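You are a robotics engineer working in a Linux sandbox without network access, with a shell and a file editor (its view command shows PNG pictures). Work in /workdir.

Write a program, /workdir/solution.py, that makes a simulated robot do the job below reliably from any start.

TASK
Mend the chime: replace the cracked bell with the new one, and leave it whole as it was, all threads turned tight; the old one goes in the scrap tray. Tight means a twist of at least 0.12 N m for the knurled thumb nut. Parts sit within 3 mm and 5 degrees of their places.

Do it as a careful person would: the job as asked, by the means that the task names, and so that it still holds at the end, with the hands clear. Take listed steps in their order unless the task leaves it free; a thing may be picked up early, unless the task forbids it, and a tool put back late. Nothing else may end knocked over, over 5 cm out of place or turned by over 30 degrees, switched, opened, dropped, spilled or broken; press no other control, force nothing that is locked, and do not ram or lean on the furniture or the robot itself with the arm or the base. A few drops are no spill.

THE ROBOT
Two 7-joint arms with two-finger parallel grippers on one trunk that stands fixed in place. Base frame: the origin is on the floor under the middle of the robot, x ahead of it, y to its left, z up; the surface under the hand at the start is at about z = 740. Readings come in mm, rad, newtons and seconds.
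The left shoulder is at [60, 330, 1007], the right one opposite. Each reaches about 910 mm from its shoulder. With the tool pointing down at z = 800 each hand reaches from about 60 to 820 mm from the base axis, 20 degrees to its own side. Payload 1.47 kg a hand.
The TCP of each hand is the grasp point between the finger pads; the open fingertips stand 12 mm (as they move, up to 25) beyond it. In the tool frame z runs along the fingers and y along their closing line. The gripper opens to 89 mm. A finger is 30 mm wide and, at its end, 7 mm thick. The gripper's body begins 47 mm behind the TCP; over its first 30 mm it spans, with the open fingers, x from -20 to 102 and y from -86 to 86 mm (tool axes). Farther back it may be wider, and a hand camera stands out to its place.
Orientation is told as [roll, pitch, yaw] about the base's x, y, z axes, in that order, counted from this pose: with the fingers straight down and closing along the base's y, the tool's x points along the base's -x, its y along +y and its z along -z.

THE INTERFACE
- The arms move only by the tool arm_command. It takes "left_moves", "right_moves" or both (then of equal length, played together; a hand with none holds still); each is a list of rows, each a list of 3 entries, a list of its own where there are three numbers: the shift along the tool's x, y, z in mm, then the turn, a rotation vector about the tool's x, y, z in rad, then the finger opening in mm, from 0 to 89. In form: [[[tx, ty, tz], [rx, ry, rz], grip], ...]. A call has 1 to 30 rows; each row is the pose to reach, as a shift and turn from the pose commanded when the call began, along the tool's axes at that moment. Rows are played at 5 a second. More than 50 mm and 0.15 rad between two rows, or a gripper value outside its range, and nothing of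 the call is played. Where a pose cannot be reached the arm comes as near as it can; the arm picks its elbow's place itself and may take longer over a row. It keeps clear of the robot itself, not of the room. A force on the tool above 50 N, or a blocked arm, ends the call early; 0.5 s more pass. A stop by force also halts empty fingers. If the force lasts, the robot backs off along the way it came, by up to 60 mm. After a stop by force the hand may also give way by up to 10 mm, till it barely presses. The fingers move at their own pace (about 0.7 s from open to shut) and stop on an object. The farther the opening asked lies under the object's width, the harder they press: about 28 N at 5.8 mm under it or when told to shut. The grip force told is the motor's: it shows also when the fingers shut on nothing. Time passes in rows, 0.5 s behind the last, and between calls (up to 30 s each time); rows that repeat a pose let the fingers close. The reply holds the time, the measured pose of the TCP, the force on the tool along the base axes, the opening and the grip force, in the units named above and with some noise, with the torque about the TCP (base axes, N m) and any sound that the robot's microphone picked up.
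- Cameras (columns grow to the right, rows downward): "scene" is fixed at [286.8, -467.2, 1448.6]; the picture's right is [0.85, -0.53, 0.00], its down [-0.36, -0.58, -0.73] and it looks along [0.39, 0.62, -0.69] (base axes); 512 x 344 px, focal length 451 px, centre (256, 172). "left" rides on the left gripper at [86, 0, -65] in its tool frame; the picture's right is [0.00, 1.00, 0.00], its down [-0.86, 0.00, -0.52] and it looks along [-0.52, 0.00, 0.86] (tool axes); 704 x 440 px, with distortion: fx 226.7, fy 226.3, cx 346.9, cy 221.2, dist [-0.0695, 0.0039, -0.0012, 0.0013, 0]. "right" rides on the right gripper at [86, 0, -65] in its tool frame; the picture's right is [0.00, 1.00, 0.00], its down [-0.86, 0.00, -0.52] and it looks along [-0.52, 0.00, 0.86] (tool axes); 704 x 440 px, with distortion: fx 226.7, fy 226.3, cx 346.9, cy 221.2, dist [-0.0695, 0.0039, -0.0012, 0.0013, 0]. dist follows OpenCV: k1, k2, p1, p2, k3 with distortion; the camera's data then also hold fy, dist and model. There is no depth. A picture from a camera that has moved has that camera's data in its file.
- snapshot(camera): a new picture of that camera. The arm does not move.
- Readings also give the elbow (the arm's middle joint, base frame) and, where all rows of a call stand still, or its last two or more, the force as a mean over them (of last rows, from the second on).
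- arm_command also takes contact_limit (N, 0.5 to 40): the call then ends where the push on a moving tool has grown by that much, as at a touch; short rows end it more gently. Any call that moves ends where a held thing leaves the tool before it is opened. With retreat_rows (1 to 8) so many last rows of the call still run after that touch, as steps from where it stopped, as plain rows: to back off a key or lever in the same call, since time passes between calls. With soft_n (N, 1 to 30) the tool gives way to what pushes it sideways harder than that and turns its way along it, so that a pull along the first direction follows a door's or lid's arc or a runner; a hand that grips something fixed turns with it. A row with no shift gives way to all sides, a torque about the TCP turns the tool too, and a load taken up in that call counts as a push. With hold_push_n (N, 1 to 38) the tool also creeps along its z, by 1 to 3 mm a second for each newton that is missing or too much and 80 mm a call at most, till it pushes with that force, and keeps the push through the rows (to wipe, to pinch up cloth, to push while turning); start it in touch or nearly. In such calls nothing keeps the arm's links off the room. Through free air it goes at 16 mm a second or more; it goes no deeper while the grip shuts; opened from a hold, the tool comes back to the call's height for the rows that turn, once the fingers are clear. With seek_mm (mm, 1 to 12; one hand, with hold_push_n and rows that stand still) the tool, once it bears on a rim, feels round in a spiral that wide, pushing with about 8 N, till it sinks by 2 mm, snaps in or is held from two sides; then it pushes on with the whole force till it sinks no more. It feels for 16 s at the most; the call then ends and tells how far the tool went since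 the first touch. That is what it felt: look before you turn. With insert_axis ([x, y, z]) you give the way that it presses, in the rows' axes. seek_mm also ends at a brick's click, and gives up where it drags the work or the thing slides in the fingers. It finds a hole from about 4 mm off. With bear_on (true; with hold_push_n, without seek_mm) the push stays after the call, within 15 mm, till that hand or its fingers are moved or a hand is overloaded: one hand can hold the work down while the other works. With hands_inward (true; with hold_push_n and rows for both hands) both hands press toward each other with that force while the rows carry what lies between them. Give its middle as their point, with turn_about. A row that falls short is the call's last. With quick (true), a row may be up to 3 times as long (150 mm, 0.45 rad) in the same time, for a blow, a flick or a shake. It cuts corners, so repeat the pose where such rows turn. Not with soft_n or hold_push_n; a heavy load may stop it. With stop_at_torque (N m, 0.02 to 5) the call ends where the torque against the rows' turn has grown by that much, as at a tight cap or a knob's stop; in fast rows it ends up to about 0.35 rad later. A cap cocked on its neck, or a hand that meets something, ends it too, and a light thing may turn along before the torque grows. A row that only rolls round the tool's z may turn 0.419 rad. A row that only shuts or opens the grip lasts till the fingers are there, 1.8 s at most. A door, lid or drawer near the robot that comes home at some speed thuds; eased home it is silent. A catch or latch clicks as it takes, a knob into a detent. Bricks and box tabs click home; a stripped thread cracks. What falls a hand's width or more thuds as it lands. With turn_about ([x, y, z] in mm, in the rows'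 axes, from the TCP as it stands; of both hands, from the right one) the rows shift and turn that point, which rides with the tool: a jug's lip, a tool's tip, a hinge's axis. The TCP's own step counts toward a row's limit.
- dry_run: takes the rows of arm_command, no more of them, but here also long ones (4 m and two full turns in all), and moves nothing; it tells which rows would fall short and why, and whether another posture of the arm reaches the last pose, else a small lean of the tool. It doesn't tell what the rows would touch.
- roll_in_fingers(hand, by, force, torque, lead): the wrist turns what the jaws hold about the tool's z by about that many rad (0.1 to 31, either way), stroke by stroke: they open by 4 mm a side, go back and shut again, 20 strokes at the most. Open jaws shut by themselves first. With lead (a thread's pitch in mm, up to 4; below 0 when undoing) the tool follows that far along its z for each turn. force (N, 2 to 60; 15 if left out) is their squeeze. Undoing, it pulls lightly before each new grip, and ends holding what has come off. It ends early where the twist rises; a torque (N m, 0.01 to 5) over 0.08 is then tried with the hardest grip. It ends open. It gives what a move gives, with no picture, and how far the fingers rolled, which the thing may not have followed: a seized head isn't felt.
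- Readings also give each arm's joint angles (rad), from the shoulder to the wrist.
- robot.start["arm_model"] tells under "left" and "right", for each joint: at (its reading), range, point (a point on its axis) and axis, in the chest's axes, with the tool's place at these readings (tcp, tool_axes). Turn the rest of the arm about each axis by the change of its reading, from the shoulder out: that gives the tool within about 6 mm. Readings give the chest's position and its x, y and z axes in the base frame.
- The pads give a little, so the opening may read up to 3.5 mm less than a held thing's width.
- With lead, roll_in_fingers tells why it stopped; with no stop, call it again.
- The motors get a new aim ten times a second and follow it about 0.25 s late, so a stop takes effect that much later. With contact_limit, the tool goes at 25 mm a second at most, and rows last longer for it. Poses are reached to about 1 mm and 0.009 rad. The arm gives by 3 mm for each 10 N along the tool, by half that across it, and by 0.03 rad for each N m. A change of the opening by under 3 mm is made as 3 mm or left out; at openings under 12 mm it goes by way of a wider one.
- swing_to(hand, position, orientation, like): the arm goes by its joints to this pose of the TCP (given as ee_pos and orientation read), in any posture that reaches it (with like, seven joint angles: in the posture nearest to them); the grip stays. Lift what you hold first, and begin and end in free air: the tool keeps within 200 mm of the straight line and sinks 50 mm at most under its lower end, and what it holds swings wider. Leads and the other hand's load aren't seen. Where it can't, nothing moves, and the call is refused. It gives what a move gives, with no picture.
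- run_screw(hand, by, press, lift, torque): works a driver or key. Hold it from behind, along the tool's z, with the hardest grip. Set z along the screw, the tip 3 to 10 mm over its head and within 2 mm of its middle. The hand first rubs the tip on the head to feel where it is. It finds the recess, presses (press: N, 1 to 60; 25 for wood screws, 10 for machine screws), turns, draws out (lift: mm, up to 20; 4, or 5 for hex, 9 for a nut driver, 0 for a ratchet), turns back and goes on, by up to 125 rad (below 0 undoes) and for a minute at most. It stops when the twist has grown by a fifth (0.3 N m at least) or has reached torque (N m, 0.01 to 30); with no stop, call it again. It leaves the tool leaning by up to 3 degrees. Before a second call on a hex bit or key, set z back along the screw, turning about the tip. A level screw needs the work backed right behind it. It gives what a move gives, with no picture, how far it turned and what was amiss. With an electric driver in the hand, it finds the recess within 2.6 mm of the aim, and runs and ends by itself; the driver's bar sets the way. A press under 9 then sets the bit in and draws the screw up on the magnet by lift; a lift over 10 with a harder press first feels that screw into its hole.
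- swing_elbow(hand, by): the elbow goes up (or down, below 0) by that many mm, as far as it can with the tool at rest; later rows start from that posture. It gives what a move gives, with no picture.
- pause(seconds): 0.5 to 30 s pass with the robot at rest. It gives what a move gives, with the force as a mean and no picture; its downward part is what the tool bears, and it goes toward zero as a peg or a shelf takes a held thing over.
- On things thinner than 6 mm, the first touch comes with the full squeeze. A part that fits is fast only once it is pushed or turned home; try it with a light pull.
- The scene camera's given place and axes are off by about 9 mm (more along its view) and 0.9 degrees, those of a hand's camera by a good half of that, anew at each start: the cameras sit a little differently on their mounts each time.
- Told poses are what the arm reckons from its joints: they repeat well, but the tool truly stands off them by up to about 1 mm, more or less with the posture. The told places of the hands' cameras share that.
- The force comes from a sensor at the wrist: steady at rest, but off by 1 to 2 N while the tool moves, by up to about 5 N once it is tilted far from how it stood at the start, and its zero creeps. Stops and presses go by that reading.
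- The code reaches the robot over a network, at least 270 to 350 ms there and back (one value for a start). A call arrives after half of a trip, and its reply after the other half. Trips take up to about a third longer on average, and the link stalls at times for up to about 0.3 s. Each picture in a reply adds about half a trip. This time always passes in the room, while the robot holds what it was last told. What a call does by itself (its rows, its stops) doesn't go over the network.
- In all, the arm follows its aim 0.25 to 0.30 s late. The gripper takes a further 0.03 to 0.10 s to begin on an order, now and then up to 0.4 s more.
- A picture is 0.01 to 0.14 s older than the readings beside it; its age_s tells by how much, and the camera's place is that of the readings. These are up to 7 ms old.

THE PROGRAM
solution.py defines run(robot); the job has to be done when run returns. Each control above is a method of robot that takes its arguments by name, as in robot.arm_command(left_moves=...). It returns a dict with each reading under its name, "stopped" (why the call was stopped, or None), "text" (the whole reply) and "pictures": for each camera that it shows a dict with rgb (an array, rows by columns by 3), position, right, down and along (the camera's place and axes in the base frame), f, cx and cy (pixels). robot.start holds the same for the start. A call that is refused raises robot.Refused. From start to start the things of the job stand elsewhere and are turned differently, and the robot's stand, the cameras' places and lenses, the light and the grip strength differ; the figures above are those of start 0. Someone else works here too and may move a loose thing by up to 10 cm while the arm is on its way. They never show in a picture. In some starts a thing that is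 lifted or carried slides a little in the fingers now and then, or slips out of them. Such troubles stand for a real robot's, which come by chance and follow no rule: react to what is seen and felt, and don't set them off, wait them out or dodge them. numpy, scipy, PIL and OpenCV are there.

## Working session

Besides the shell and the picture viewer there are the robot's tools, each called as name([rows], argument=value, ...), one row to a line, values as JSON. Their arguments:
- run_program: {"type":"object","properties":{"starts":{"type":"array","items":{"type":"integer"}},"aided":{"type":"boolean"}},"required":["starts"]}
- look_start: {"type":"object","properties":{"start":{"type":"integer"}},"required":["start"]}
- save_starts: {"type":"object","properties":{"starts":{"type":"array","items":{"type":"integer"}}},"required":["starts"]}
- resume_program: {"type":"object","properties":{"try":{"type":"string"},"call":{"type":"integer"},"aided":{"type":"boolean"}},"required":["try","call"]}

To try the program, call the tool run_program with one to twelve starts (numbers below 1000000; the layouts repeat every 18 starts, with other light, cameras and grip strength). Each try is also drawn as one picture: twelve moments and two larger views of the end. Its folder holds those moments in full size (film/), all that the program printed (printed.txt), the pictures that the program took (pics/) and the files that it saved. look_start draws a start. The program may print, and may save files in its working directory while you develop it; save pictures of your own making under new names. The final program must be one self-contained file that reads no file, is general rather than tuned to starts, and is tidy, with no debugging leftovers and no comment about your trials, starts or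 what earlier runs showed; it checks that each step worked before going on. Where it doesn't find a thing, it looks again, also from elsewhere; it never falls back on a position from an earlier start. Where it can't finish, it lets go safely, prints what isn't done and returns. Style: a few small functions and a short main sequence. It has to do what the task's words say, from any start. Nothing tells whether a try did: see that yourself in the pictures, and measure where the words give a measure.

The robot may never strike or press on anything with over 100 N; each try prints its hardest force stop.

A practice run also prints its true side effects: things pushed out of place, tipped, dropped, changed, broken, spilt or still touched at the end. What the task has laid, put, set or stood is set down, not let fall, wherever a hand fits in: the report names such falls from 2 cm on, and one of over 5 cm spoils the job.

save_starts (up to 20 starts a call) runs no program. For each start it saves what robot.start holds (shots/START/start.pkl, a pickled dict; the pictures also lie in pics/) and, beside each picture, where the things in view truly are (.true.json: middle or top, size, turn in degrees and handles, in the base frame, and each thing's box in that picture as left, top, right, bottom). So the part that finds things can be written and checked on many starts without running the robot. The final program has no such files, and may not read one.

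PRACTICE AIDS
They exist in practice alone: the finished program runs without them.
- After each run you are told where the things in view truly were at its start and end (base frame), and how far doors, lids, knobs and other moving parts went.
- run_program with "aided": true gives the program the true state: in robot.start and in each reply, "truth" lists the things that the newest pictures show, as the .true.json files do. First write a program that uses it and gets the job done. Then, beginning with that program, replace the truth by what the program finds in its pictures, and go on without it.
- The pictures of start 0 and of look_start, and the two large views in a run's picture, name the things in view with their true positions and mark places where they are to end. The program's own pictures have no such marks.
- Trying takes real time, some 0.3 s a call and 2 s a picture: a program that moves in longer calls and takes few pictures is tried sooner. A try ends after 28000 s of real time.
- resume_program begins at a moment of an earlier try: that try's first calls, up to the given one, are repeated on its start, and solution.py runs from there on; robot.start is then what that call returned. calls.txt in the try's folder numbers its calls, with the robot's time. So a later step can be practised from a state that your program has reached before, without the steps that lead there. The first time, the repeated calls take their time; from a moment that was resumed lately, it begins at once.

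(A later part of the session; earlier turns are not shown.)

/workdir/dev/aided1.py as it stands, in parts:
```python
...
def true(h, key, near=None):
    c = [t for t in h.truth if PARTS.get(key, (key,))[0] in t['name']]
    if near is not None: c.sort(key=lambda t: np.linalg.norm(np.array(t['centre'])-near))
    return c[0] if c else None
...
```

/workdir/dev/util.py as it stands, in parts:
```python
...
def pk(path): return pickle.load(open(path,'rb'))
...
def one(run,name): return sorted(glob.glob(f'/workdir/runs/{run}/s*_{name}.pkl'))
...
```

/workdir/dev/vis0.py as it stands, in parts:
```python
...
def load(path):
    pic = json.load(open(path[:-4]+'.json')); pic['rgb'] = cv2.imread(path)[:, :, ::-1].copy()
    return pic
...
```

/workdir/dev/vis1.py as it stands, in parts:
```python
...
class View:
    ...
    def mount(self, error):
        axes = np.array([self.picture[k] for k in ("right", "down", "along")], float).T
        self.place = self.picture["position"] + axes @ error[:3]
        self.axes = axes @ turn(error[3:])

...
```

View /workdir/v/a.png

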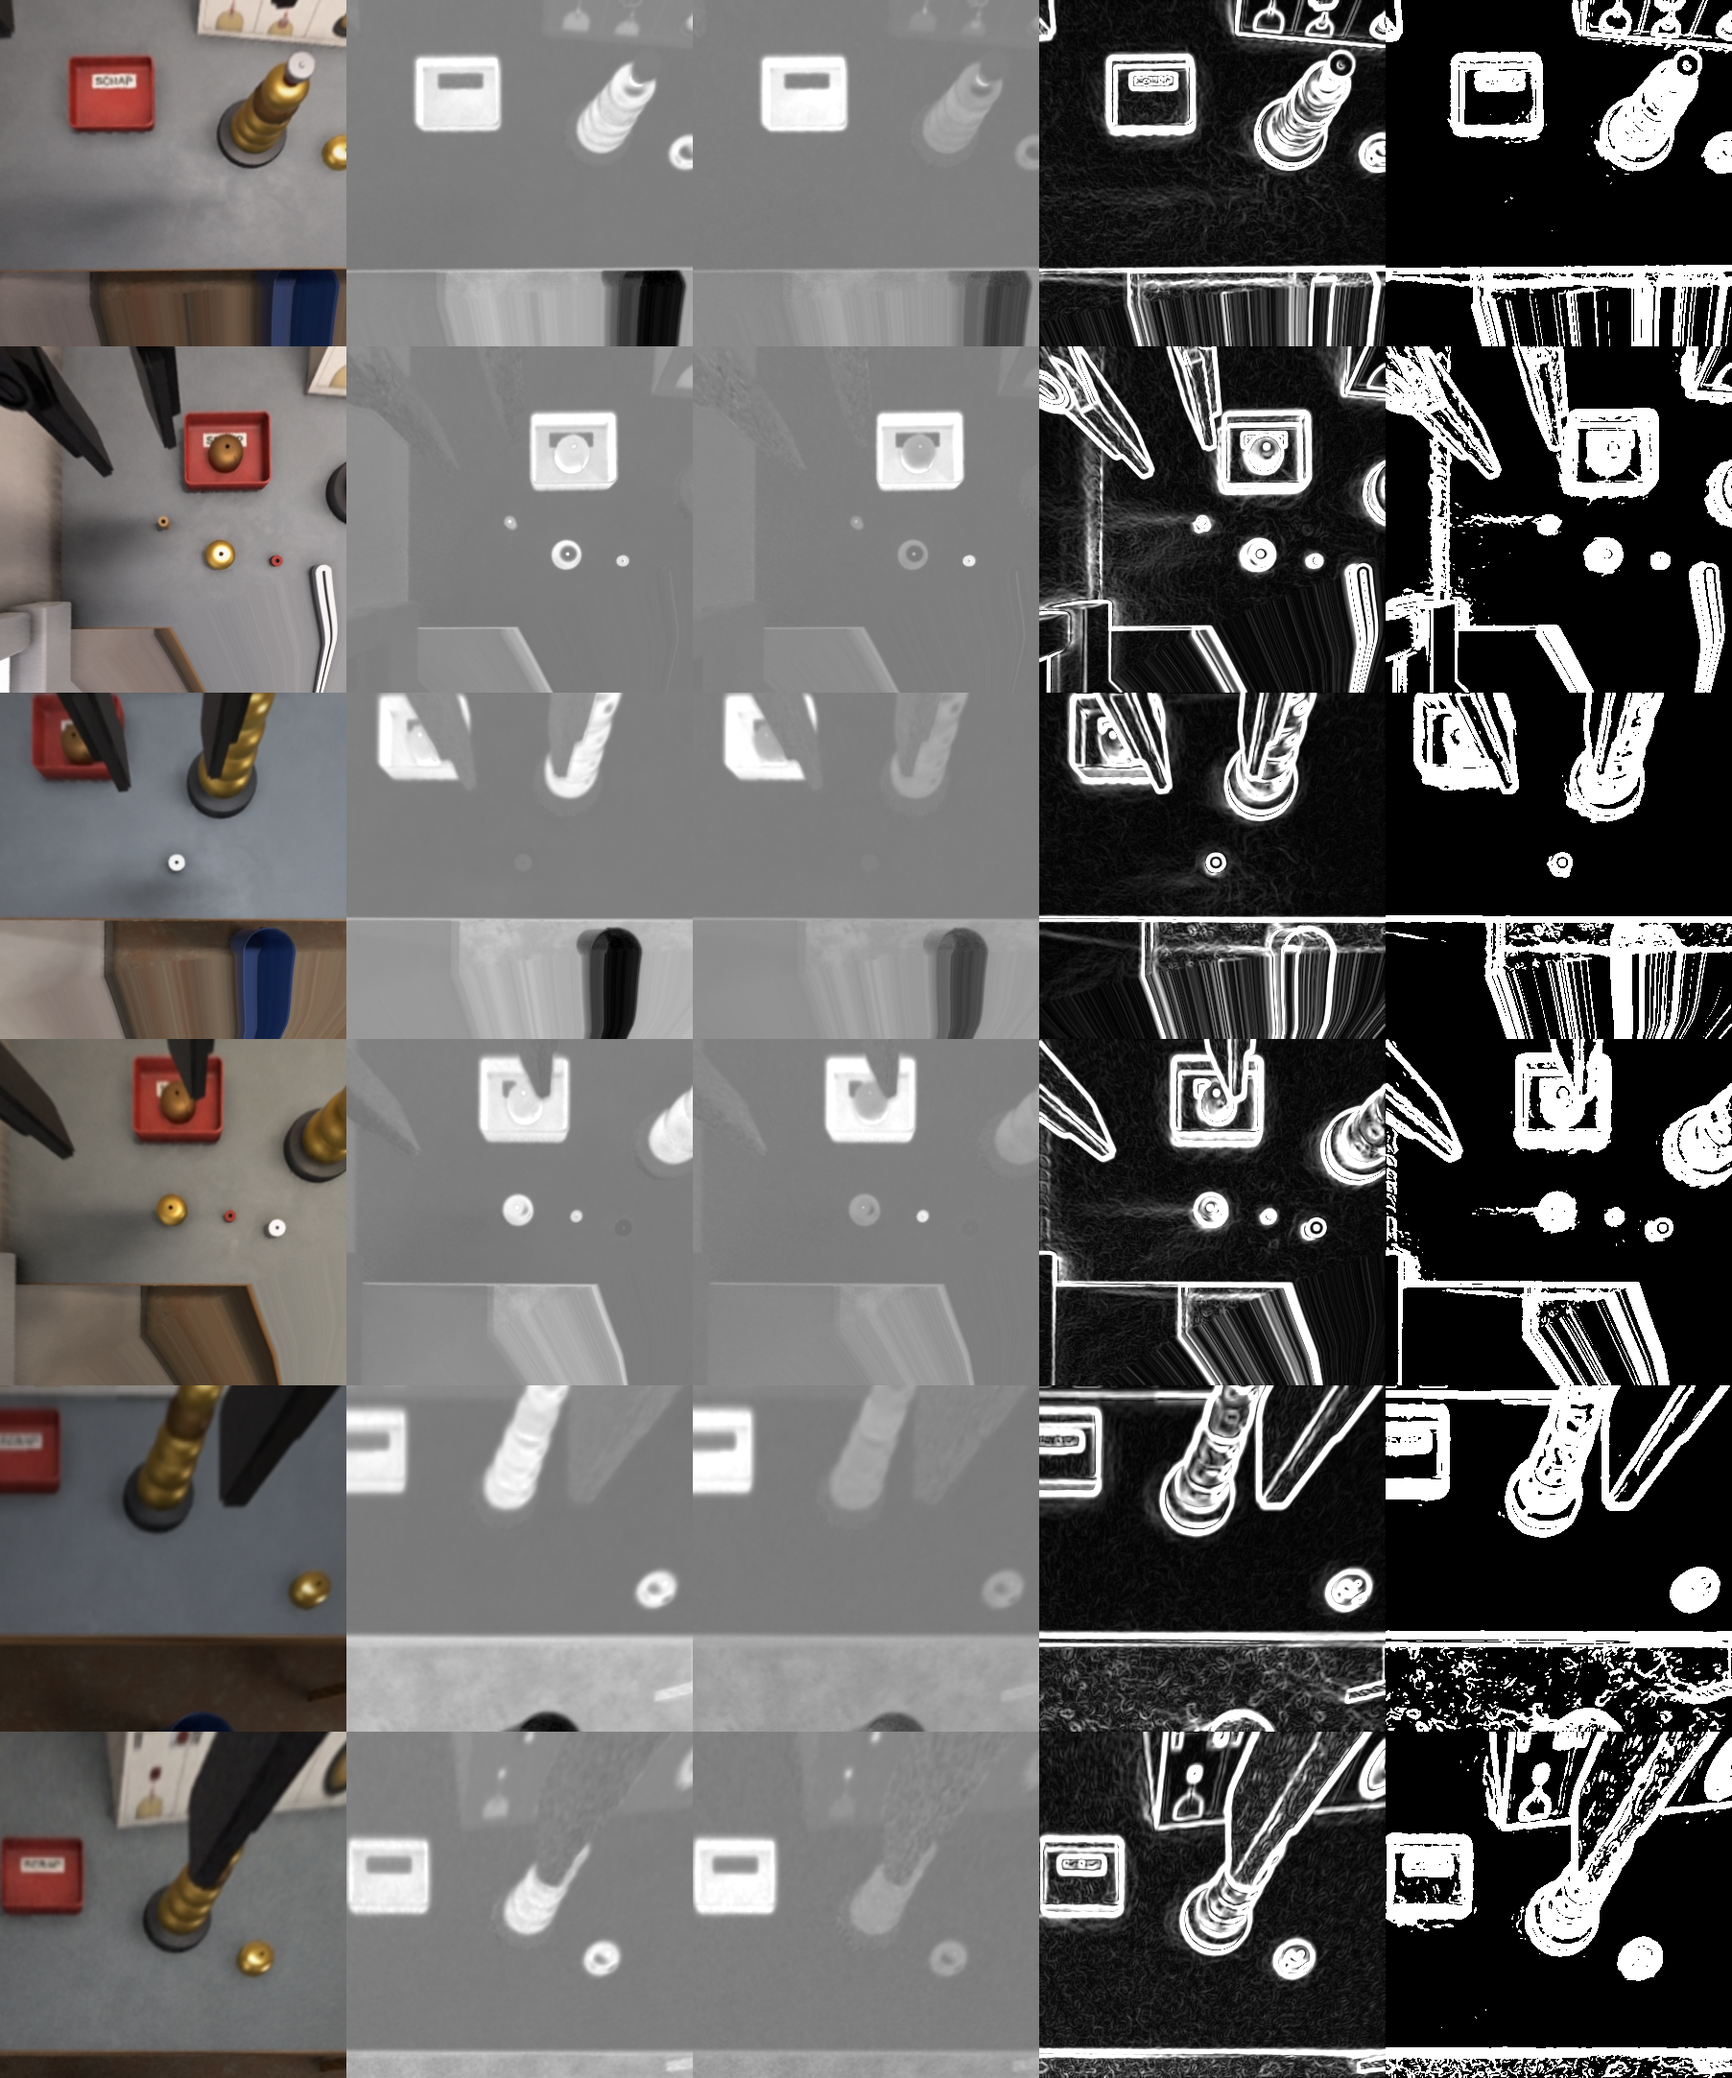

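```bash
mkdir -p /workdir/src; cd /workdir/src; cat > a_vision.py <<'EOF'
"""Mend the chime: swap the cracked bell for the new one, rebuild the stack and tighten the thumb nut.

Lengths are in mm, in the base frame. A part's place is the middle of its underside.
"""
from collections import namedtuple

import cv2
import numpy as np
from scipy.ndimage import distance_transform_edt, label, maximum_filter
from scipy.spatial.transform import Rotation

UP = np.array([0.0, 0.0, 1.0])
CELL = 1.5


class Mishap(Exception):
    """A step did not work out."""


# ---------------------------------------------------------------- shapes

def turn(vector):
    return Rotation.from_rotvec(vector).as_matrix()


def level(angle):
    return np.array([np.cos(angle), np.sin(angle), 0.0])


def bearing(vector):
    return np.arctan2(vector[1], vector[0])


def span(vector):
    return np.hypot(vector[..., 0], vector[..., 1])


def lathe(profile, z):
    """Points on a solid of revolution, from (radius, height) pairs."""
    return np.array([r * level(a) + (z + h) * UP for r, h in profile for a in np.arange(48) * np.pi / 24])


def dome(width, height, z=0.0):
    angles = np.radians([0, 8, 18, 30, 42, 54, 64, 73, 81, 89])
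    return lathe(zip(width / 2 * np.cos(angles) ** 0.87, height * np.sin(angles) ** 0.475), z)


def drum(width, height, z=0.0, bevel=0.0):
    r = width / 2
    return lathe([(r - bevel, 0), (r, bevel), (r, height - bevel), (r - bevel, height)], z)


# seat: height of the underside on the stand; hollow: how far the hole lies above the underside.
Part = namedtuple("Part", "name cue width height seat hollow hole body")
NUT = Part("thumb nut", "sharp", 26, 13, 146.5, 0, drum(5.3, 0, 13), drum(26, 9.2, 3.8, 0.9))
COLLET = Part("collet", "red", 18, 7.4, 139, 0, drum(6.1, 0, 7.4), drum(18, 7.4, 0, 0.4))
SMALL_BELL = Part("smallest bell", "yellow", 48, 19, 120, 16, drum(6.1, 0, 18.7), dome(48, 19))
SPACER = Part("spacer", "yellow", 16, 20, 116, 0, drum(6.1, 0, 20), drum(16, 20, 0, 0.8))
NEW_BELL = Part("new bell", "yellow", 55, 21, 95, 18, drum(6.1, 0, 20.7), dome(55, 21))
OLD_BELL = NEW_BELL._replace(name="cracked bell")
STAND = [drum(16, 20, 93, 0.8), dome(62, 23, 70), dome(69, 25.5, 44.5), dome(76, 28, 19), drum(110, 8)]
ROD_TOP = 160


# ---------------------------------------------------------------- seeing

class View:
    """A hand camera's picture; mount is the correction of the camera's place and axes."""

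    def __init__(self, picture, place, mount):
        self.rgb = cv2.GaussianBlur(np.float32(picture["rgb"]), (0, 0), 0.6)
        self.focus, self.centre = [picture["f"], picture["fy"]], [picture["cx"], picture["cy"]]
        self.dist, self.told, self.mount = picture["dist"], (place, camera_axes(picture)), mount

    def pixels(self, points):
        place, axes = self.told
        c = (points - place - axes @ self.mount[:3]) @ (axes @ turn(self.mount[3:]))
        x, y = (np.clip(c[..., k] / np.maximum(c[..., 2], 1), -2.5, 2.5) for k in (0, 1))
        k1, k2, p1, p2, k3 = self.dist
        rr = x * x + y * y
        gain = 1 + rr * (k1 + rr * (k2 + rr * k3))
        u = x * gain + 2 * p1 * x * y + p2 * (rr + 2 * x * x)
        v = y * gain + 2 * p2 * x * y + p1 * (rr + 2 * y * y)
        return np.stack([u, v], -1) * self.focus + self.centre

    def colours(self, pixels):
        return cv2.remap(self.rgb, np.float32(pixels), None, cv2.INTER_LINEAR, borderValue=0)

    def outline(self, solids):
        """Points, pixels, normals and solid numbers along what shows of the solids' outlines (nearest first)."""
        found, nearer = [], []
        for number, points in enumerate(solids):
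            uv = self.pixels(points)
            hull = cv2.convexHull(np.float32(uv), returnPoints=False)[:, 0]
            hull = np.r_[hull, hull[0]]
            way = np.r_[0, np.cumsum(span(np.diff(uv[hull], axis=0)))]
            at = np.linspace(0, way[-1], max(20, int(way[-1] / 2.5)), endpoint=False)
            rim = np.stack([np.interp(at, way, points[hull, k]) for k in range(3)], -1)
            uv = self.pixels(rim)
            normals = (np.roll(uv, -1, 0) - np.roll(uv, 1, 0))[:, ::-1] * [1, -1]
            normals /= span(normals)[:, None] + 1e-9
            shows = np.array([all(cv2.pointPolygonTest(n, tuple(p), True) < -2 for n in nearer) for p in uv])
            nearer.append(np.float32(uv))
            found.append((rim[shows], uv[shows], normals[shows], np.full(shows.sum(), number)))
        return [np.concatenate(column) for column in zip(*found)]

    def edges(self, uv, normals, reach):
        """The best edge within reach along each normal, and its strength."""
        steps = np.arange(-reach - 1, reach + 1.01, 0.25)
        line = self.colours(uv[:, None] + normals[:, None] * steps[:, None])
        slope = np.linalg.norm(line[:, 4:] - line[:, :-4], axis=-1)
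        steps = steps[2:-2]
        peaks = slope * np.pad((slope[:, 1:-1] >= slope[:, :-2]) & (slope[:, 1:-1] > slope[:, 2:]), [(0, 0), (1, 1)])
        best = np.argmax(np.sqrt(peaks) * np.exp(-(steps / reach) ** 2), axis=1)
        weight = np.exp(-((steps - steps[best, None]) / 0.85) ** 2) * slope ** 2 + 1e-9
        return uv + normals * (weight @ steps / weight.sum(1))[:, None], peaks[np.arange(len(uv)), best]

    def chart(self, middle, z):
        """The level z seen from straight above: its cells' places, and how yellow, red and sharp each looks."""
        steps = np.arange(-360, 361, CELL)
        cells = np.stack(np.broadcast_arrays(middle[0] + steps[:, None], middle[1] + steps, z), -1)
        rgb = self.colours(self.pixels(cells))
        seen, light = rgb.any(-1), np.log(rgb + 12)
        tint = light[..., :2] - light[..., 1:]
        red, yellow = np.moveaxis((tint - np.median(tint[seen], axis=0)) * seen[..., None], -1, 0)
        sharp = np.hypot(*np.gradient(cv2.GaussianBlur(light, (0, 0), 0.7), axis=(0, 1))).max(-1)
        cues = dict(yellow=np.clip(yellow / 0.35, 0, 1), red=np.clip((red - yellow) / 0.4, 0, 1))
        cues["sharp"] = np.clip(sharp / 0.06, 0, 1) - cues["yellow"] - cues["red"]
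        cues["bare"] = seen & (sharp < 0.04) & (np.hypot(red, yellow) < 0.2)
        return cells, cues


def camera_axes(picture):
    return np.array([picture[k] for k in ("right", "down", "along")], float).T


Fit = namedtuple("Fit", "place tilt mount match matches")


def fit(views, solids, place, spread, tilt=0.0, mount=0.0, reaches=(6, 4, 3, 2, 2), keep=None):
    """Shift and tilt the solids, and correct the camera's mount, each within its spread, to lay outlines on edges.

    match is the share of all outline points that then lie on an edge; matches gives it solid by solid.
    """
    guess = np.r_[place, 0, 0, 0, views[0].mount]
    spread = np.r_[spread, tilt, tilt, 0, [mount] * 3, [mount / 400] * 3]
    free, x = np.flatnonzero(spread), guess.copy()

    def misses(x):
        for view in views:
            view.mount = x[6:]
        return np.concatenate([np.sum((view.pixels(rim @ turn(x[3:6]).T + x[:3]) - edge) * normals, axis=1)
                               for view, (rim, edge, normals, _, _) in zip(views, pairs)])

    for reach in reaches:
        axes, pairs = turn(x[3:6]), []
        for view in views:
            view.mount = x[6:]
            rim, uv, normals, numbers = view.outline([solid @ axes.T + x[:3] for solid in solids])
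            edge, strength = view.edges(uv, normals, reach)
            use = slice(None) if keep is None else keep(rim)
            pairs.append([column[use] for column in ((rim - x[:3]) @ axes, edge, normals, strength, numbers)])
        strength, numbers = (np.concatenate([pair[k] for pair in pairs]) for k in (3, 4))
        miss, step = misses(x), np.zeros(len(free))
        slopes = np.array([misses(x + np.eye(12)[k] * spread / 1000) - miss for k in free]).T * 1000
        for _ in range(8):
            weight = np.minimum(strength / 12, 1) / (1 + ((miss + slopes @ step) * 4 / reach) ** 2)
            step = -np.linalg.solve(slopes.T * weight @ slopes + np.eye(len(free)),
                                    slopes.T * weight @ miss + (x - guess)[free] / spread[free])
        x[free] += step * spread[free]
    good = (np.abs(misses(x)) < 0.8) & (strength > 3)
    matches = np.bincount(numbers, good, len(solids)) / np.maximum(np.bincount(numbers, None, len(solids)), 1)
    return Fit(x[:3], np.degrees(span(x[3:5])), x[6:], good.sum() / max(len(good), 1), matches)


def blobs(view, middle, levels, cue, width):
    """Places, best first, where a round patch of that cue and width stands out on all the given levels."""
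    charts = [view.chart(middle, z) for z in levels]
    steps = np.arange(-int(width / CELL) - 9, int(width / CELL) + 10) * CELL
    radius = np.hypot(steps[:, None], steps)
    disc, ring = radius < width / 2 + 1, np.abs(radius - width * 0.6 - 9) < 4
    score = np.min([cv2.filter2D(cues[cue], -1, disc / disc.sum() - ring / ring.sum()) for _, cues in charts], axis=0)
    peaks = (score == maximum_filter(score, int(width / CELL))) & (score > 0.3)
    return charts[0][0][peaks][np.argsort(-score[peaks])][:5]
EOF
cd ../dev; cat > t8.py <<'EOF'
import sys; sys.path.insert(0,'/workdir/src')
from a_vision import *
from util import *
import time
RUNS={'011_start1':(670,-10),'011_start2':(620,40),'011_start9':(720,90),'011_start11':(670,90)}
PARTS=dict(nut=NUT,collet=COLLET,small=SMALL_BELL,spacer=SPACER,new=NEW_BELL,old=OLD_BELL)
NAME=dict(nut='thumb nut',collet='collet',small='smallest',spacer='spacer',old='cracked',new='new bell')
def mk(f,m=np.zeros(6)):
    d=pk(f); side=list(d['pictures'])[0]; p=d['pictures'][side]
    v=View(p,np.array(d['reading'][side+'_ee_pos'])+camera_axes(p)@[0,-40.1,-100],m); v.picture=p; v.tcp=np.array(d['reading'][side+'_ee_pos']); return v
def stack(parts): return [p.body+p.seat*UP for p in parts[::-1]]+STAND
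FULL=[OLD_BELL,SPACER,SMALL_BELL,COLLET,NUT]
if __name__=='__main__':
  M={}
  for run in RUNS:
    v=mk(one(run,'survey')[0]); t=time.process_time()
    out=[fit([v],stack(FULL),[*b[:2],740],[10,10,0],mount=4,reaches=(8,6,4,3,2)) for b in blobs(mk(one(run,'survey')[0]),[600,60],[770,795,820],'yellow',66) if setattr(v,'mount',np.zeros(6)) is None]
    print(run,[(o.place[:2]-RUNS[run],round(o.match,2)) for o in out],time.process_time()-t)
    b=max(out,key=lambda o:o.match)
    views=[mk(f) for f in one(run,'survey')+one(run,'cal[02346]')]
    o=fit(views,stack(FULL),b.place,[10,10,0],mount=4,reaches=(12,8,5,3,2,2)); M[run]=o
    print(o.place[:2]-RUNS[run],o.mount,o.match,o.matches)
  pickle.dump({k:(v.place,v.mount) for k,v in M.items()},open('mounts.pkl','wb'))
  for s in range(18):
    d=pk(f'/workdir/shots/{s}/start.pkl'); p=d['pictures']['left']
    T=json.load(open(f'/workdir/shots/{s}/pics/000_left.true.json')); T=T if isinstance(T,list) else T.get('things',T)
    c=[t for t in T if t['name']=='bell stand']
    out=[fit([View(p,p['position'],np.zeros(6))],stack(FULL),[*b[:2],740],[10,10,0],reaches=(8,6,4,3,2)) for b in blobs(View(p,p['position'],np.zeros(6)),[600,60],[770,795,820],'yellow',66)]
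    print(s,d['left_ee_pos'],d['left_elbow'],[(o.place[:2]-c[0]['centre'][:2],float(round(o.match,2))) for o in out])
EOF
OMP_NUM_THREADS=1 python t8.py
```

```text
011_start1 [(array([-19.07,  17.91]), np.float64(0.6)), (array([-50.95, -97.25]), np.float64(0.19)), (array([268.94,  30.84]), np.float64(0.36))] 0.28473063000000004
[-18.29  16.23] [-1.66  1.8   1.17  0.01  0.01  0.01] 0.34464976364417704 [0.25 0.22 0.3  0.   0.35 0.   0.41 0.5  0.38 0.32]
011_start2 [(array([3.95, 2.28]), np.float64(0.83)), (array([-115.39,   -3.42]), np.float64(0.23))] 0.2533281479999999
[-0.02 -0.13] [-0.4  -1.27 -6.87 -0.   -0.    0.  ] 0.8883385862224223 [0.89 0.93 0.89 0.   0.86 0.   0.84 0.8  0.83 0.99]
011_start9 [(array([-17.27,  -4.39]), np.float64(0.56)), (array([-154.17, -211.81]), np.float64(0.14)), (array([-245.24, -210.47]), np.float64(0.17)), (array([-249.03,  -31.83]), np.float64(0.18))] 0.32106472099999994
[-17.75  -4.46] [-2.54  0.93  0.61  0.01  0.01  0.02] 0.3110236220472441 [0.26 0.41 0.32 0.   0.45 0.   0.31 0.26 0.38 0.24]
011_start11 [(array([-9.65,  2.07]), np.float64(0.46)), (array([-28.5 , -94.07]), np.float64(0.17)), (array([-232.1 ,  121.53]), np.float64(0.12))] 0.28413347899999986
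[-5.64  0.7 ] [0.94 6.58 4.42 0.04 0.   0.  ] 0.44362532523850823 [0.3  0.18 0.46 0.   0.56 0.   0.51 0.61 0.26 0.47]
0 [334.2, 203.8, 1158.5] [-30.1, 382.9, 1285.9] [(array([-24.85,  15.8 ]), 0.57), (array([ 49.8 , -18.82]), 0.5), (array([-263.88,  275.19]), 0.34)]Traceback (most recent call last):
  File "/workdir/dev/t8.py", line 29, in <module>
    print(s,d['left_ee_pos'],d['left_elbow'],[(o.place[:2]-c[0]['centre'][:2],float(round(o.match,2))) for o in out])
                                                           ~^^^
IndexError: list index out of range
```

```bash
cd /workdir/dev; sed -i 's/\[770,795,820\],.yellow.,66/LV,"yellow",WD/g; s/^FULL=/LV=[765,865];WD=60\nFULL=/' t8.py; sed -i "s/    c=\[t for t in T if t\['name'\]=='bell stand'\]/    c=[t for t in T if t['name'] in('bell stand','largest bell','middle bell')]\n    if not c: print(s,'no stand');continue/" t8.py; OMP_NUM_THREADS=1 python t8.py | sed 's/array//g; s/np.float64//g'
```

```text
011_start1 [(([-19.21,  18.22]), (0.61)), (([ 177.97, -296.05]), (0.34))] 0.19926734000000002
[-18.65  16.66] [-3.01  1.22  0.08  0.01  0.01  0.01] 0.3341957740405347 [0.28 0.24 0.29 0.   0.34 0.   0.41 0.47 0.35 0.29]
011_start2 [(([-11.2 ,  11.12]), (0.58)), (([ 262.25, -234.48]), (0.4)), (([-127.  ,    2.32]), (0.2)), (([-125.67,    2.44]), (0.22)), (([-121.63,    3.32]), (0.22))] 0.3078882049999999
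[-10.55   9.54] [ 1.37  1.85  3.3   0.01 -0.02  0.02] 0.33702127659574466 [0.28 0.31 0.34 0.   0.38 0.   0.35 0.32 0.46 0.3 ]
011_start9 [(([-17.27,  -4.66]), (0.57)), (([  97.94, -392.97]), (0.28)), (([ 90.43, -31.23]), (0.4)), (([235.5 , -61.43]), (0.32)), (([-241.97, -198.41]), (0.16))] 0.26440184599999994
[-17.69  -5.43] [-2.55  1.86 -0.71  0.01  0.    0.02] 0.31305114638447973 [0.27 0.28 0.33 0.   0.47 0.   0.35 0.24 0.36 0.24]
011_start11 [(([-15.28,   0.14]), (0.56)), (([ 115.16, -396.81]), (0.27)), (([289.34, -43.77]), (0.33))] 0.21425361699999979
[-15.25   0.89] [ 1.55  0.5  -5.02 -0.01 -0.    0.02] 0.33630686886708294 [0.29 0.51 0.32 0.   0.36 0.   0.48 0.34 0.34 0.27]
0 [334.2, 203.8, 1158.5] [-30.1, 382.9, 1285.9] [(([-1.44,  5.68]), 0.84), (([239.89,  -0.33]), 0.43)]
1 [429.6, 172.5, 1108.0] [37.9, 333.0, 1303.9] [(([ 170.91, -294.3 ]), 0.4)]
2 [404.9, 224.1, 1096.1] [10.0, 378.8, 1295.9] [(([-22.85,  18.03]), 0.39), (([  73.38, -344.55]), 0.39)]
3 [437.1, 152.8, 1124.2] [59.8, 340.2, 1304.0] [(([ 5.88, -1.02]), 0.78), (([ 183.61, -238.75]), 0.39)]
4 [360.3, 152.8, 1127.4] [50.1, 430.1, 1286.9] [(([0.25, 0.81]), 0.89)]
5 [411.4, 212.5, 1066.3] [30.0, 404.1, 1293.9] [(([ -31.93, -242.98]), 0.23), (([ 224.34, -271.45]), 0.33), (([-21.08,   7.74]), 0.44)]
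6 [423.8, 187.0, 1054.7] [35.1, 364.9, 1302.0] [(([-18.97,  15.52]), 0.44), (([271.65,  77.81]), 0.34)]
7 [414.7, 206.0, 1058.2] [34.0, 399.2, 1294.9] [(([  54.42, -348.64]), 0.35)]
8 [421.7, 190.2, 1117.9] [22.8, 327.9, 1302.0] [(([-10.44,  15.15]), 0.52), (([ 201.54, -261.4 ]), 0.43)]
9 [392.2, 245.6, 1084.7] [15.0, 438.1, 1281.0] [(([ 1.16, -7.62]), 0.88), (([  82.9 , -394.48]), 0.42), (([216.27,  82.29]), 0.32)]
10 [414.5, 205.1, 1079.2] [6.0, 327.1, 1300.0] []
11 [380.7, 263.4, 1129.1] [7.0, 439.9, 1277.9] [(([ 5.91, -4.33]), 0.86), (([  89.42, -391.99]), 0.4), (([282.95, -50.95]), 0.21)]
12 [387.5, 253.6, 1117.2] [-12.0, 382.1, 1291.0] [(([-24.42,  13.28]), 0.52), (([ 215.16, -258.43]), 0.39)]
13 [331.4, 208.7, 1157.0] [-39.0, 376.9, 1284.0] [(([-3.87, -5.17]), 0.87), (([215.74, -46.84]), 0.32), (([223.83, 101.2 ]), 0.34)]
14 [393.9, 242.3, 1111.5] [-2.1, 384.2, 1293.2] [(([  60.4 , -332.83]), 0.39)]
15 [387.0, 253.9, 1076.8] [-17.8, 381.9, 1288.9] [(([ 140.58, -279.38]), 0.35)]
16 [340.7, 193.8, 1124.7] [10.9, 444.1, 1278.1] [(([-3.13, -9.73]), 0.87), (([ 238.91, -125.47]), 0.45), (([  50.46, -387.74]), 0.49), (([221.71,  23.07]), 0.44)]
17 [341.1, 193.2, 1157.2] [-17.0, 388.0, 1289.2] [(([-14.54,   4.41]), 0.48), (([ -38.5 , -255.99]), 0.22)]
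```

```bash
cd /workdir/src; cat >> a_vision.py <<'EOF'


def scan(view, solids, place, radius):
    """The place within radius, on the same level, where the solids' outlines cross the most edges."""
    rim, _, normals, _ = view.outline([solid + place for solid in solids])
    steps = np.linspace(-radius, radius, 41)
    shifts = np.array([[x, y, 0] for x in steps for y in steps])
    uv = view.pixels(rim + shifts[:, None])
    contrast = np.linalg.norm(view.colours(uv + normals) - view.colours(uv - normals), axis=-1)
    return place + shifts[np.argmax(np.minimum(contrast, 30).mean(1))]
EOF
cd ../dev; python - <<'EOF'
s=open('t8.py').read()
s=s.replace("LV=[765,865];WD=60","LV=[770,795,820];WD=66")
s=s.replace("fit([v],stack(FULL),[*b[:2],740],[10,10,0],mount=4,reaches=(8,6,4,3,2))","fit([v],stack(FULL),scan(v,stack(FULL),np.r_[b[:2],740],40),[10,10,0])")
s=s.replace("stack(FULL),[*b[:2],740],[10,10,0],reaches=(8,6,4,3,2))","stack(FULL),scan(View(p,p['position'],np.zeros(6)),stack(FULL),np.r_[b[:2],740],40),[10,10,0])")
s=s.replace("d['left_ee_pos'],d['left_elbow'],","")
open('t8.py','w').write(s)
EOF
OMP_NUM_THREADS=1 python t8.py | sed 's/array//g; s/np.float64//g'
```

```text
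011_start1 [(([-4.34,  5.89]), (0.76)), (([-62.94, -58.59]), (0.28)), (([274.77,  37.07]), (0.39))] 0.41486923900000006
[-0.64  0.35] [-4.44 -0.5  -4.37 -0.02 -0.    0.01] 0.6959038290293855 [0.64 0.68 0.68 0.   0.64 0.   0.68 0.65 0.78 0.76]
011_start2 [(([3.38, 2.75]), (0.72)), (([-84.94,  -3.59]), (0.29))] 0.33253589400000005
[-0.01 -0.12] [-0.38 -1.28 -6.86 -0.   -0.    0.  ] 0.8865375956776227 [0.89 0.92 0.9  0.   0.86 0.   0.83 0.79 0.83 0.99]
011_start9 [(([ 2.66, -6.16]), (0.92)), (([-164.55, -221.95]), (0.22)), (([-246.54, -214.67]), (0.19)), (([-246.7 ,  -57.19]), (0.23))] 0.55556914
[ 0.24 -0.21] [ 2.78 -2.91 -1.37 -0.    0.01 -0.  ] 0.8846153846153846 [0.9  0.89 0.93 0.   0.83 0.   0.82 0.8  0.79 1.  ]
011_start11 [(([ 4.84, -1.23]), (0.84)), (([-66.41, -55.02]), (0.24)), (([-216.64,  141.02]), (0.12))] 0.4863148540000002
[ 0.19 -0.15] [-0.72 -4.34  1.99  0.    0.01 -0.  ] 0.8410567345171069 [0.82 0.89 0.85 0.   0.85 0.   0.71 0.67 0.84 0.99]
0 [(([-1.53,  5.7 ]), 0.86), (([-1.49,  5.79]), 0.86), (([-281.08,  283.43]), 0.35)]
1 [(([-9.73,  9.49]), 0.67)]
2 [(([-0.2 ,  3.79]), 0.72), (([-110.51,   18.95]), 0.23)]
3 [(([ 5.94, -1.2 ]), 0.76), (([ 5.99, -1.17]), 0.76), (([ -86.36, -103.01]), 0.32)]
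4 [(([0.16, 0.89]), 0.88), (([10.66, -1.49]), 0.75), (([-166.44,  -46.78]), 0.18), (([-275.04,  226.7 ]), 0.28)]
5 [(([ 1.53, -6.32]), 0.69)]
6 [(([3.63, 4.01]), 0.72)]
7 [(([-8.31,  1.69]), 0.51)]
8 [(([13.1 ,  0.42]), 0.72), (([-266.82,  278.69]), 0.35)]
9 [(([ 1.13, -7.56]), 0.89), (([ 1.23, -7.6 ]), 0.88), (([-274.91,  295.88]), 0.33)]
10 [(([ 1.62, -2.25]), 0.6), (([-301.12,  327.82]), 0.17)]
11 [(([ 5.89, -4.29]), 0.88), (([ 34.01, -17.92]), 0.45), (([-282.11,  280.95]), 0.16)]
12 [(([-2.82, -1.11]), 0.77), (([-171.29,  -16.32]), 0.29)]
13 [(([-3.83, -5.32]), 0.85), (([ 5.95, -9.61]), 0.68), (([-286.56,  291.57]), 0.22)]
14 [(([-16.83,  12.42]), 0.55), (([-68.9 , -81.39]), 0.32)]
15 [(([-9.21, -2.01]), 0.53)]
16 [(([-3. , -9.8]), 0.86), (([-3.04, -9.76]), 0.89)]
17 [(([-2.57, -1.82]), 0.83), (([-2.64, -1.82]), 0.85), (([-277.96,  245.68]), 0.16)]
```

```bash
cd /workdir/dev; cat > t9.py <<'EOF'
from t8 import *
M=pk('mounts.pkl'); rng=np.random.default_rng(0)
print(M)
for run in RUNS:
  out=[]
  for trial in range(6):
    m=np.zeros(6) if trial==0 else M[run][1]+np.r_[rng.normal(0,[3.5,3.5,5]),rng.normal(0,.008,3)]
    v=mk(one(run,'survey')[0],m); S=stack(FULL)
    o=fit([v],S,scan(v,S,np.r_[RUNS[run],740]+rng.normal(0,10,3)*[1,1,0],40),[10,10,0]); views=[v]
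    for nm in ['cal0','cal4','cal5','cal1','cal6']:
        views.append(mk(one(run,nm)[0],o.mount))
        o=fit(views,S,o.place,[10,10,0],mount=4,reaches=(12,9,6,4,3,2))
    out.append(f'{o.place[:2]-RUNS[run]} {o.match:.2f}')
  print(run,out,o.mount)
EOF
OMP_NUM_THREADS=1 python t9.py | sed 's/array//g; s/np.float64//g'
```

```text
{'011_start1': (([669.36,  -9.65, 740.  ]), ([-4.44, -0.5 , -4.37, -0.02, -0.  ,  0.01])), '011_start2': (([619.99,  39.88, 740.  ]), ([-0.38, -1.28, -6.86, -0.  , -0.  ,  0.  ])), '011_start9': (([720.24,  89.79, 740.  ]), ([ 2.78, -2.91, -1.37, -0.  ,  0.01, -0.  ])), '011_start11': (([670.19,  89.85, 740.  ]), ([-0.72, -4.34,  1.99,  0.  ,  0.01, -0.  ]))}
011_start1 ['[ 0.06 -0.26] 0.91', '[ 0.06 -0.26] 0.90', '[ 0.06 -0.26] 0.90', '[ 0.06 -0.26] 0.90', '[ 0.06 -0.26] 0.90', '[ 0.05 -0.26] 0.90'] [-4.76  0.34 -3.57 -0.01 -0.    0.01]
011_start2 ['[ 0.07 -0.02] 0.88', '[ 0.07 -0.02] 0.88', '[ 0.07 -0.02] 0.88', '[ 0.07 -0.02] 0.88', '[ 0.07 -0.02] 0.88', '[ 0.07 -0.02] 0.88'] [-0.32 -1.18 -6.76 -0.   -0.    0.  ]
011_start9 ['[ 0.06 -0.2 ] 0.88', '[ 0.06 -0.19] 0.88', '[ 0.06 -0.19] 0.88', '[ 0.06 -0.2 ] 0.89', '[ 0.06 -0.2 ] 0.89', '[ 0.06 -0.2 ] 0.89'] [ 2.8  -3.05 -1.41 -0.    0.01 -0.  ]
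011_start11 ['[ 0.18 -0.19] 0.84', '[ 0.17 -0.19] 0.84', '[ 0.17 -0.18] 0.84', '[ 0.18 -0.19] 0.84', '[ 0.17 -0.18] 0.84', '[ 0.17 -0.18] 0.85'] [-0.71 -4.26  2.01  0.    0.01 -0.  ]
```

```bash
cd /workdir/dev; cat > t10.py <<'EOF'
from t8 import *
from multiprocessing import Pool
RUNS={'011_start1':(670,-10),'011_start2':(620,40),'011_start9':(720,90),'011_start11':(670,90)}
def calib(run):
    v=mk(one(run,'survey')[0]); S=stack(FULL)
    o=fit([v],S,scan(v,S,np.r_[RUNS[run],740],40),[10,10,0]); views=[v]
    for nm in ['cal0','cal4','cal5','cal1','cal6']:
        views.append(mk(one(run,nm)[0],o.mount)); o=fit(views,S,o.place,[10,10,0],mount=4,reaches=(12,9,6,4,3,2))
    return o.place,o.mount
def holedark(v,part,place):
    top=place+part.height*UP
    ring=np.array([top+level(a)*6 for a in np.arange(12)*np.pi/6]); c=v.colours(v.pixels(np.r_[[top],ring])[None])[0]
    return c[0].max()/np.median(c[1:].max(-1)), np.median(c[1:],0)
def work(run):
    rod,m=calib(run); rows=[]
    for f in one(run,'survey')+one(run,'*_high')+one(run,'bare')+one(run,'*_near')+one(run,'end')+one(run,'*_left'):
        d=pk(f)
        if 'left' not in d['pictures']: continue
        v=mk(f,m)
        for key,part in PARTS.items():
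            if key=='old': continue
            T=[np.array(t['centre']) for t in d['truth'] if (NAME[key] in t['name'] or key=='new' and 'cracked' in t['name']) and t['centre'][2]<760 and t['tilt']<5]
            found=[]
            for b in blobs(v,v.tcp,[740+part.height*.6],part.cue,part.width):
                S=[part.hole,part.body]; o=fit([v],S,scan(v,S,np.r_[b[:2],740],10),[3,3,0],reaches=(3,2,2))
                err=min([span(o.place-t) for t in T],default=999); hd,col=holedark(v,part,o.place)
                found.append((err,*o.matches,hd)); rows.append((run,f.split('/')[-1][:-4],key,err,*o.matches,hd,*col,span(o.place-v.tcp)))
            for t in T:
                if not any(x[0]<3 for x in found): rows.append((run,f.split('/')[-1][:-4],key,-1,0,0,0,0,0,0,span(t-v.tcp)))
    return rod,m,rows
if __name__=='__main__':
    R=Pool(2).map(work,list(RUNS)); pickle.dump({k:r[:2] for k,r in zip(RUNS,R)},open('mounts.pkl','wb'))
    rows=sum([r[2] for r in R],[])
    for key in PARTS:
        a=np.array([r[3:] for r in rows if r[2]==key])
        if not len(a): continue
        g=a[(a[:,0]>=0)&(a[:,0]<3)]; b=a[a[:,0]>=3]
        print(key,'found',len(g),'err',np.percentile(g[:,0],[50,95]),'hole',np.percentile(g[:,1],[0,5,50]),'body',np.percentile(g[:,2],[0,5,50]),'dark',np.percentile(g[:,3],[50,95,100]))
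        print('  missed',[(r[0][4:],r[1],int(r[-1])) for r in rows if r[2]==key and r[3]==-1 and r[-1]<200], sum(1 for r in rows if r[2]==key and r[3]==-1))
        print('  false',len(b),[(r[0][4:],r[1],int(r[3]),np.round(r[4:7],2).tolist()) for r in sorted([r for r in rows if r[2]==key and r[3]>=3],key=lambda r:-r[5]-r[4]*.5)[:5]])
EOF
time OMP_NUM_THREADS=1 python t10.py | sed 's/array//g; s/np.float64//g'
```

```text
nut found 14 err [0.69 1.29] hole [0.35 0.68 1.  ] body [0.47 0.53 0.75] dark [0.22 0.36 0.41]
  missed [('start1', 's068_collet_high', 73), ('start1', 's039_bare', 147), ('start1', 's045_new_near', 118), ('start1', 's061_small_near', 163), ('start1', 's077_nut_near', 0), ('start1', 's014_nut_left', 0), ('start1', 's026_small_left', 163), ('start2', 's048_spacer_high', 171), ('start2', 's056_small_high', 81), ('start2', 's064_collet_high', 170), ('start2', 's049_spacer_near', 170), ('start2', 's057_small_near', 80), ('start2', 's073_nut_near', 0), ('start2', 's014_nut_left', 0), ('start2', 's026_small_left', 80), ('start2', 's032_spacer_left', 171), ('start9', 's056_small_high', 162), ('start9', 's064_collet_high', 72), ('start9', 's039_bare', 149), ('start9', 's057_small_near', 162), ('start9', 's065_collet_near', 72), ('start9', 's073_nut_near', 0), ('start9', 's014_nut_left', 0), ('start9', 's020_collet_left', 72), ('start9', 's026_small_left', 162), ('start11', 's064_collet_high', 71), ('start11', 's039_bare', 147), ('start11', 's057_small_near', 162), ('start11', 's065_collet_near', 71), ('start11', 's073_nut_near', 0), ('start11', 's014_nut_left', 0), ('start11', 's020_collet_left', 72), ('start11', 's026_small_left', 162)] 50
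  false 346 [('start2', 's039_bare', 532, [1.0, 1.0, 0.75]), ('start9', 's048_spacer_high', 396, [0.85, 1.0, 0.68]), ('start1', 's039_bare', 383, [1.0, 0.9, 0.71]), ('start1', 's068_collet_high', 411, [0.95, 0.9, 0.78]), ('start11', 's048_spacer_high', 434, [0.95, 0.9, 0.78])]
collet found 40 err [0.6 1.1] hole [0.85 0.99 1.  ] body [0.91 0.95 1.  ] dark [0.21 0.4  0.42]
  missed [('start1', 's038_old_left', 187), ('start2', 's038_old_left', 188), ('start9', 's049_spacer_near', 188), ('start9', 's032_spacer_left', 189), ('start11', 's049_spacer_near', 189), ('start11', 's032_spacer_left', 189), ('start11', 's038_old_left', 188)] 10
  false 317 [('start1', 's076_nut_high', 999, [0.75, 0.85, 1.21]), ('start1', 's086_end', 999, [0.85, 0.75, 1.2]), ('start2', 's026_small_left', 146, [1.0, 0.65, 2.0]), ('start11', 's020_collet_left', 309, [0.8, 0.75, 1.28]), ('start1', 's077_nut_near', 999, [0.75, 0.77, 0.98])]
small found 33 err [0.54 1.34] hole [0.75 0.91 1.  ] body [0.72 0.8  0.9 ] dark [0.19 0.5  0.8 ]
  missed [('start1', 's038_old_left', 159), ('start2', 's038_old_left', 158), ('start9', 's038_old_left', 153), ('start11', 's038_old_left', 161)] 7
  false 300 [('start2', 's049_spacer_near', 533, [0.95, 0.72, 1.04]), ('start9', 's032_spacer_left', 307, [0.9, 0.69, 0.84]), ('start11', 's001_survey', 999, [0.8, 0.71, 1.08]), ('start9', 's049_spacer_near', 307, [0.9, 0.65, 0.86]), ('start9', 's048_spacer_high', 286, [0.75, 0.68, 0.88])]
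spacer found 24 err [0.62 1.21] hole [0.9  0.96 1.  ] body [0.81 0.81 0.97] dark [0.26 0.47 0.77]
  missed [('start2', 's038_old_left', 130)] 4
  false 334 [('start1', 's044_new_high', 3, [1.0, 1.0, 0.64]), ('start2', 's001_survey', 999, [0.9, 0.7, 0.56]), ('start11', 's072_nut_high', 999, [0.95, 0.65, 1.22]), ('start1', 's045_new_near', 15, [0.4, 0.87, 1.1]), ('start11', 's040_new_high', 454, [0.5, 0.8, 1.09])]
new found 30 err [0.85 2.78] hole [0.  0.5 1. ] body [0.56 0.61 0.94] dark [0.25 0.51 0.85]
  missed [('start1', 's068_collet_high', 189), ('start1', 's061_small_near', 163), ('start1', 's069_collet_near', 189), ('start2', 's056_small_high', 160), ('start2', 's064_collet_high', 188), ('start2', 's072_nut_high', 192), ('start2', 's049_spacer_near', 131), ('start2', 's057_small_near', 159), ('start2', 's065_collet_near', 188), ('start2', 's073_nut_near', 193), ('start9', 's056_small_high', 152), ('start9', 's064_collet_high', 181), ('start9', 's049_spacer_near', 141), ('start9', 's057_small_near', 152), ('start9', 's065_collet_near', 179), ('start11', 's056_small_high', 160), ('start11', 's064_collet_high', 188), ('start11', 's049_spacer_near', 146), ('start11', 's057_small_near', 161), ('start11', 's065_collet_near', 188), ('start11', 's038_old_left', 0)] 44
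  false 296 [('start2', 's056_small_high', 3, [1.0, 1.0, 0.39]), ('start11', 's082_end', 4, [1.0, 0.98, 0.6]), ('start2', 's082_end', 4, [1.0, 0.98, 0.45]), ('start2', 's072_nut_high', 3, [1.0, 0.96, 0.31]), ('start1', 's076_nut_high', 3, [1.0, 0.95, 0.45])]/workdir/dev/t10.py:13: RuntimeWarning: invalid value encountered in scalar divide
  return c[0].max()/np.median(c[1:].max(-1)), np.median(c[1:],0)
/workdir/dev/t10.py:13: RuntimeWarning: invalid value encountered in scalar divide
  return c[0].max()/np.median(c[1:].max(-1)), np.median(c[1:],0)

real	0m23.471s
user	0m43.565s
sys	0m2.619s
```

```bash
cd /workdir/src; python - <<'EOF'
s=open('a_vision.py').read()
a=s.index('        sharp = np.hypot'); b=s.index('def camera_axes')
s=s[:a]+'''        sharp = np.hypot(*np.gradient(cv2.GaussianBlur(light, (0, 0), 0.7), axis=(0, 1))).max(-1)
        patches, _ = label(minimum_filter(seen & (sharp < 0.04) & (np.hypot(red, yellow) < 0.2), 3))
        cues = dict(yellow=np.clip(yellow / 0.35, 0, 1), red=np.clip((red - yellow) / 0.4, 0, 1),
                    bare=(patches > 0) & (np.bincount(patches.ravel())[patches] * CELL ** 2 > 10000))
        cues["grey"] = ~cues["bare"] * (1 - np.maximum(cues["yellow"], cues["red"]))
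        return cells, cues


'''+s[b:]
a=s.index('def blobs'); b=s.index('def scan')
s=s[:a]+'''def blobs(view, middle, levels, cue, width):
    """Places, best first, where a round patch of that cue and width stands out from the bare table."""
    steps = np.arange(-int(width / CELL) - 12, int(width / CELL) + 13) * CELL
    radius = np.hypot(steps[:, None], steps)
    disc, ring = radius < width / 2 + 1, np.abs(radius - width * 0.6 - 13) < 4
    score = np.inf
    for z in levels:
        cells, cues = view.chart(middle, z)
        inside = cv2.filter2D(cues[cue], -1, disc / disc.sum())
        around = cv2.filter2D(cues["bare"] - cues[cue], -1, ring / ring.sum())
        score = np.minimum(score, np.where(inside > 0.45, inside + around, 0))
    score = cv2.GaussianBlur(score, (0, 0), 1.5)
    peaks = (score == maximum_filter(score, int(width / CELL))) & (score > 0.7)
    return cells[peaks][np.argsort(-score[peaks])][:5]


'''+s[b:]
s=s.replace('label, maximum_filter','label, maximum_filter, minimum_filter').replace('"thumb nut", "sharp"','"thumb nut", "grey"').replace('how yellow, red and sharp each looks','how yellow, red, grey or bare each looks')
open('a_vision.py','w').write(s)
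EOF
cd ../dev; python - <<'EOF'
s=open('t10.py').read()
s=s.replace("T=[np.array(t['centre']) for t in d['truth'] if (NAME[key] in t['name'] or key=='new' and 'cracked' in t['name'])","T=[np.array(t['centre']) for t in d['truth'] if (NAME[key] in t['name'])")
s=s.replace("[:5]])","[:4]])").replace("c[0].max()/np.median(c[1:].max(-1))","c[0].max()/(np.median(c[1:].max(-1))+1)")
open('t10.py','w').write(s)
EOF
OMP_NUM_THREADS=1 python t10.py | sed 's/array//g; s/np.float64//g'; OMP_NUM_THREADS=1 python t8.py | sed 's/array//g; s/np.float64//g' | cut -c1-110
```

```text
nut found 47 err [0.66 1.3 ] hole [0.6  0.96 1.  ] body [0.58 0.61 0.81] dark [0.16 0.37 0.41]
  missed [('start1', 's039_bare', 147)] 17
  false 313 [('start2', 's039_bare', 532, [1.0, 1.0, 0.75]), ('start9', 's048_spacer_high', 396, [1.0, 1.0, 0.68]), ('start1', 's039_bare', 383, [1.0, 0.9, 0.7]), ('start2', 's001_survey', 999, [0.75, 0.7, 0.87])]
collet found 40 err [0.6 1.1] hole [0.85 0.99 1.  ] body [0.91 0.95 1.  ] dark [0.21 0.4  0.42]
  missed [('start1', 's038_old_left', 187), ('start2', 's038_old_left', 188), ('start9', 's049_spacer_near', 188), ('start9', 's032_spacer_left', 189), ('start11', 's049_spacer_near', 189), ('start11', 's032_spacer_left', 189), ('start11', 's038_old_left', 188)] 10
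  false 277 [('start1', 's014_nut_left', 999, [0.85, 0.82, 0.99]), ('start1', 's076_nut_high', 999, [0.75, 0.85, 1.2]), ('start1', 's086_end', 999, [0.85, 0.75, 1.19]), ('start2', 's026_small_left', 146, [1.0, 0.65, 1.97])]
small found 33 err [0.54 1.33] hole [0.75 0.91 1.  ] body [0.72 0.8  0.9 ] dark [0.19 0.49 0.79]
  missed [('start1', 's038_old_left', 159), ('start2', 's038_old_left', 158), ('start9', 's038_old_left', 153), ('start11', 's038_old_left', 161)] 7
  false 194 [('start2', 's049_spacer_near', 533, [0.95, 0.72, 1.03]), ('start9', 's057_small_near', 389, [0.8, 0.73, 1.04]), ('start11', 's001_survey', 999, [0.8, 0.71, 1.08]), ('start9', 's026_small_left', 389, [0.8, 0.68, 1.02])]
spacer found 24 err [0.62 1.21] hole [0.9  0.96 1.  ] body [0.81 0.81 0.97] dark [0.26 0.47 0.77]
  missed [('start2', 's038_old_left', 130)] 4
  false 256 [('start1', 's044_new_high', 3, [1.0, 1.0, 0.63]), ('start2', 's001_survey', 999, [0.9, 0.7, 0.55]), ('start11', 's039_bare', 417, [0.95, 0.58, 0.88]), ('start1', 's045_new_near', 16, [0.4, 0.83, 1.09])]
new found 21 err [0.59 1.2 ] hole [0.9  0.95 1.  ] body [0.74 0.77 0.97] dark [0.28 0.48 0.53]
  missed [] 15
  false 202 [('start1', 's060_small_high', 999, [1.0, 1.0, 0.33]), ('start2', 's056_small_high', 999, [1.0, 1.0, 0.38]), ('start2', 's082_end', 999, [1.0, 0.98, 0.44]), ('start11', 's048_spacer_high', 999, [1.0, 0.96, 0.26])]
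011_start1 [(([-4.35,  5.92]), (0.74))] 0.29022871499999997
[-0.6  0.3] [-4.47 -0.45 -4.32 -0.02 -0.    0.01] 0.7025823686553874 [0.64 0.71 0.69 0.   0.68 0.   0.67 0.64 
011_start2 [(([3.39, 2.76]), (0.73))] 0.26525735500000003
[-0.01 -0.12] [-0.42 -1.26 -6.84 -0.   -0.    0.  ] 0.8860873480414228 [0.89 0.92 0.89 0.   0.87 0.   0.83 0.7
011_start9 [(([10.17, -6.65]), (0.6)), (([ 2.65, -6.15]), (0.92)), (([-270.69,  163.22]), (0.19))] 0.402197131
[ 0.24 -0.22] [ 2.75 -2.91 -1.38 -0.    0.01 -0.  ] 0.8824049513704686 [0.89 0.92 0.92 0.   0.84 0.   0.83 0.7
011_start11 [(([ 4.85, -1.22]), (0.84))] 0.23593103299999996
[ 0.19 -0.14] [-0.69 -4.33  2.    0.    0.01 -0.  ] 0.8393243828497184 [0.81 0.9  0.86 0.   0.85 0.   0.71 0.6
0 [(([9.7 , 2.51]), 0.54), (([-1.54,  5.73]), 0.86)]
1 [(([-9.78,  9.47]), 0.66)]
2 [(([-0.23,  3.86]), 0.72)]
3 [(([ 5.99, -1.17]), 0.76), (([ 5.91, -1.16]), 0.74)]
4 [(([ 41.66, -11.91]), 0.38), (([0.14, 0.79]), 0.92), (([-275.21,  226.47]), 0.26), (([-194.89,  -39.06]), 0.
5 [(([ 10.65, -10.77]), 0.47), (([ 1.52, -6.24]), 0.69)]
6 [(([3.68, 4.05]), 0.72)]
7 [(([-8.32,  1.55]), 0.51)]
8 [(([13.06,  0.38]), 0.73), (([-276.14,  336.91]), 0.28)]
9 [(([ 1.15, -7.62]), 0.89)]
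10 [(([ 1.62, -2.25]), 0.6)]
11 [(([ 34.26, -18.11]), 0.46), (([ 5.91, -4.3 ]), 0.86)]
12 [(([-2.75, -1.15]), 0.78), (([-2.72, -1.13]), 0.77)]
13 [(([ 5.99, -9.54]), 0.68), (([-3.88, -5.33]), 0.87)]
14 [(([-16.9 ,  12.41]), 0.55)]
15 [(([-9.24, -2.05]), 0.52)]
16 [(([-2.98, -9.75]), 0.88), (([-3.05, -9.78]), 0.87)]
17 [(([-2.54, -1.8 ]), 0.83), (([-2.65, -1.82]), 0.83)]
```

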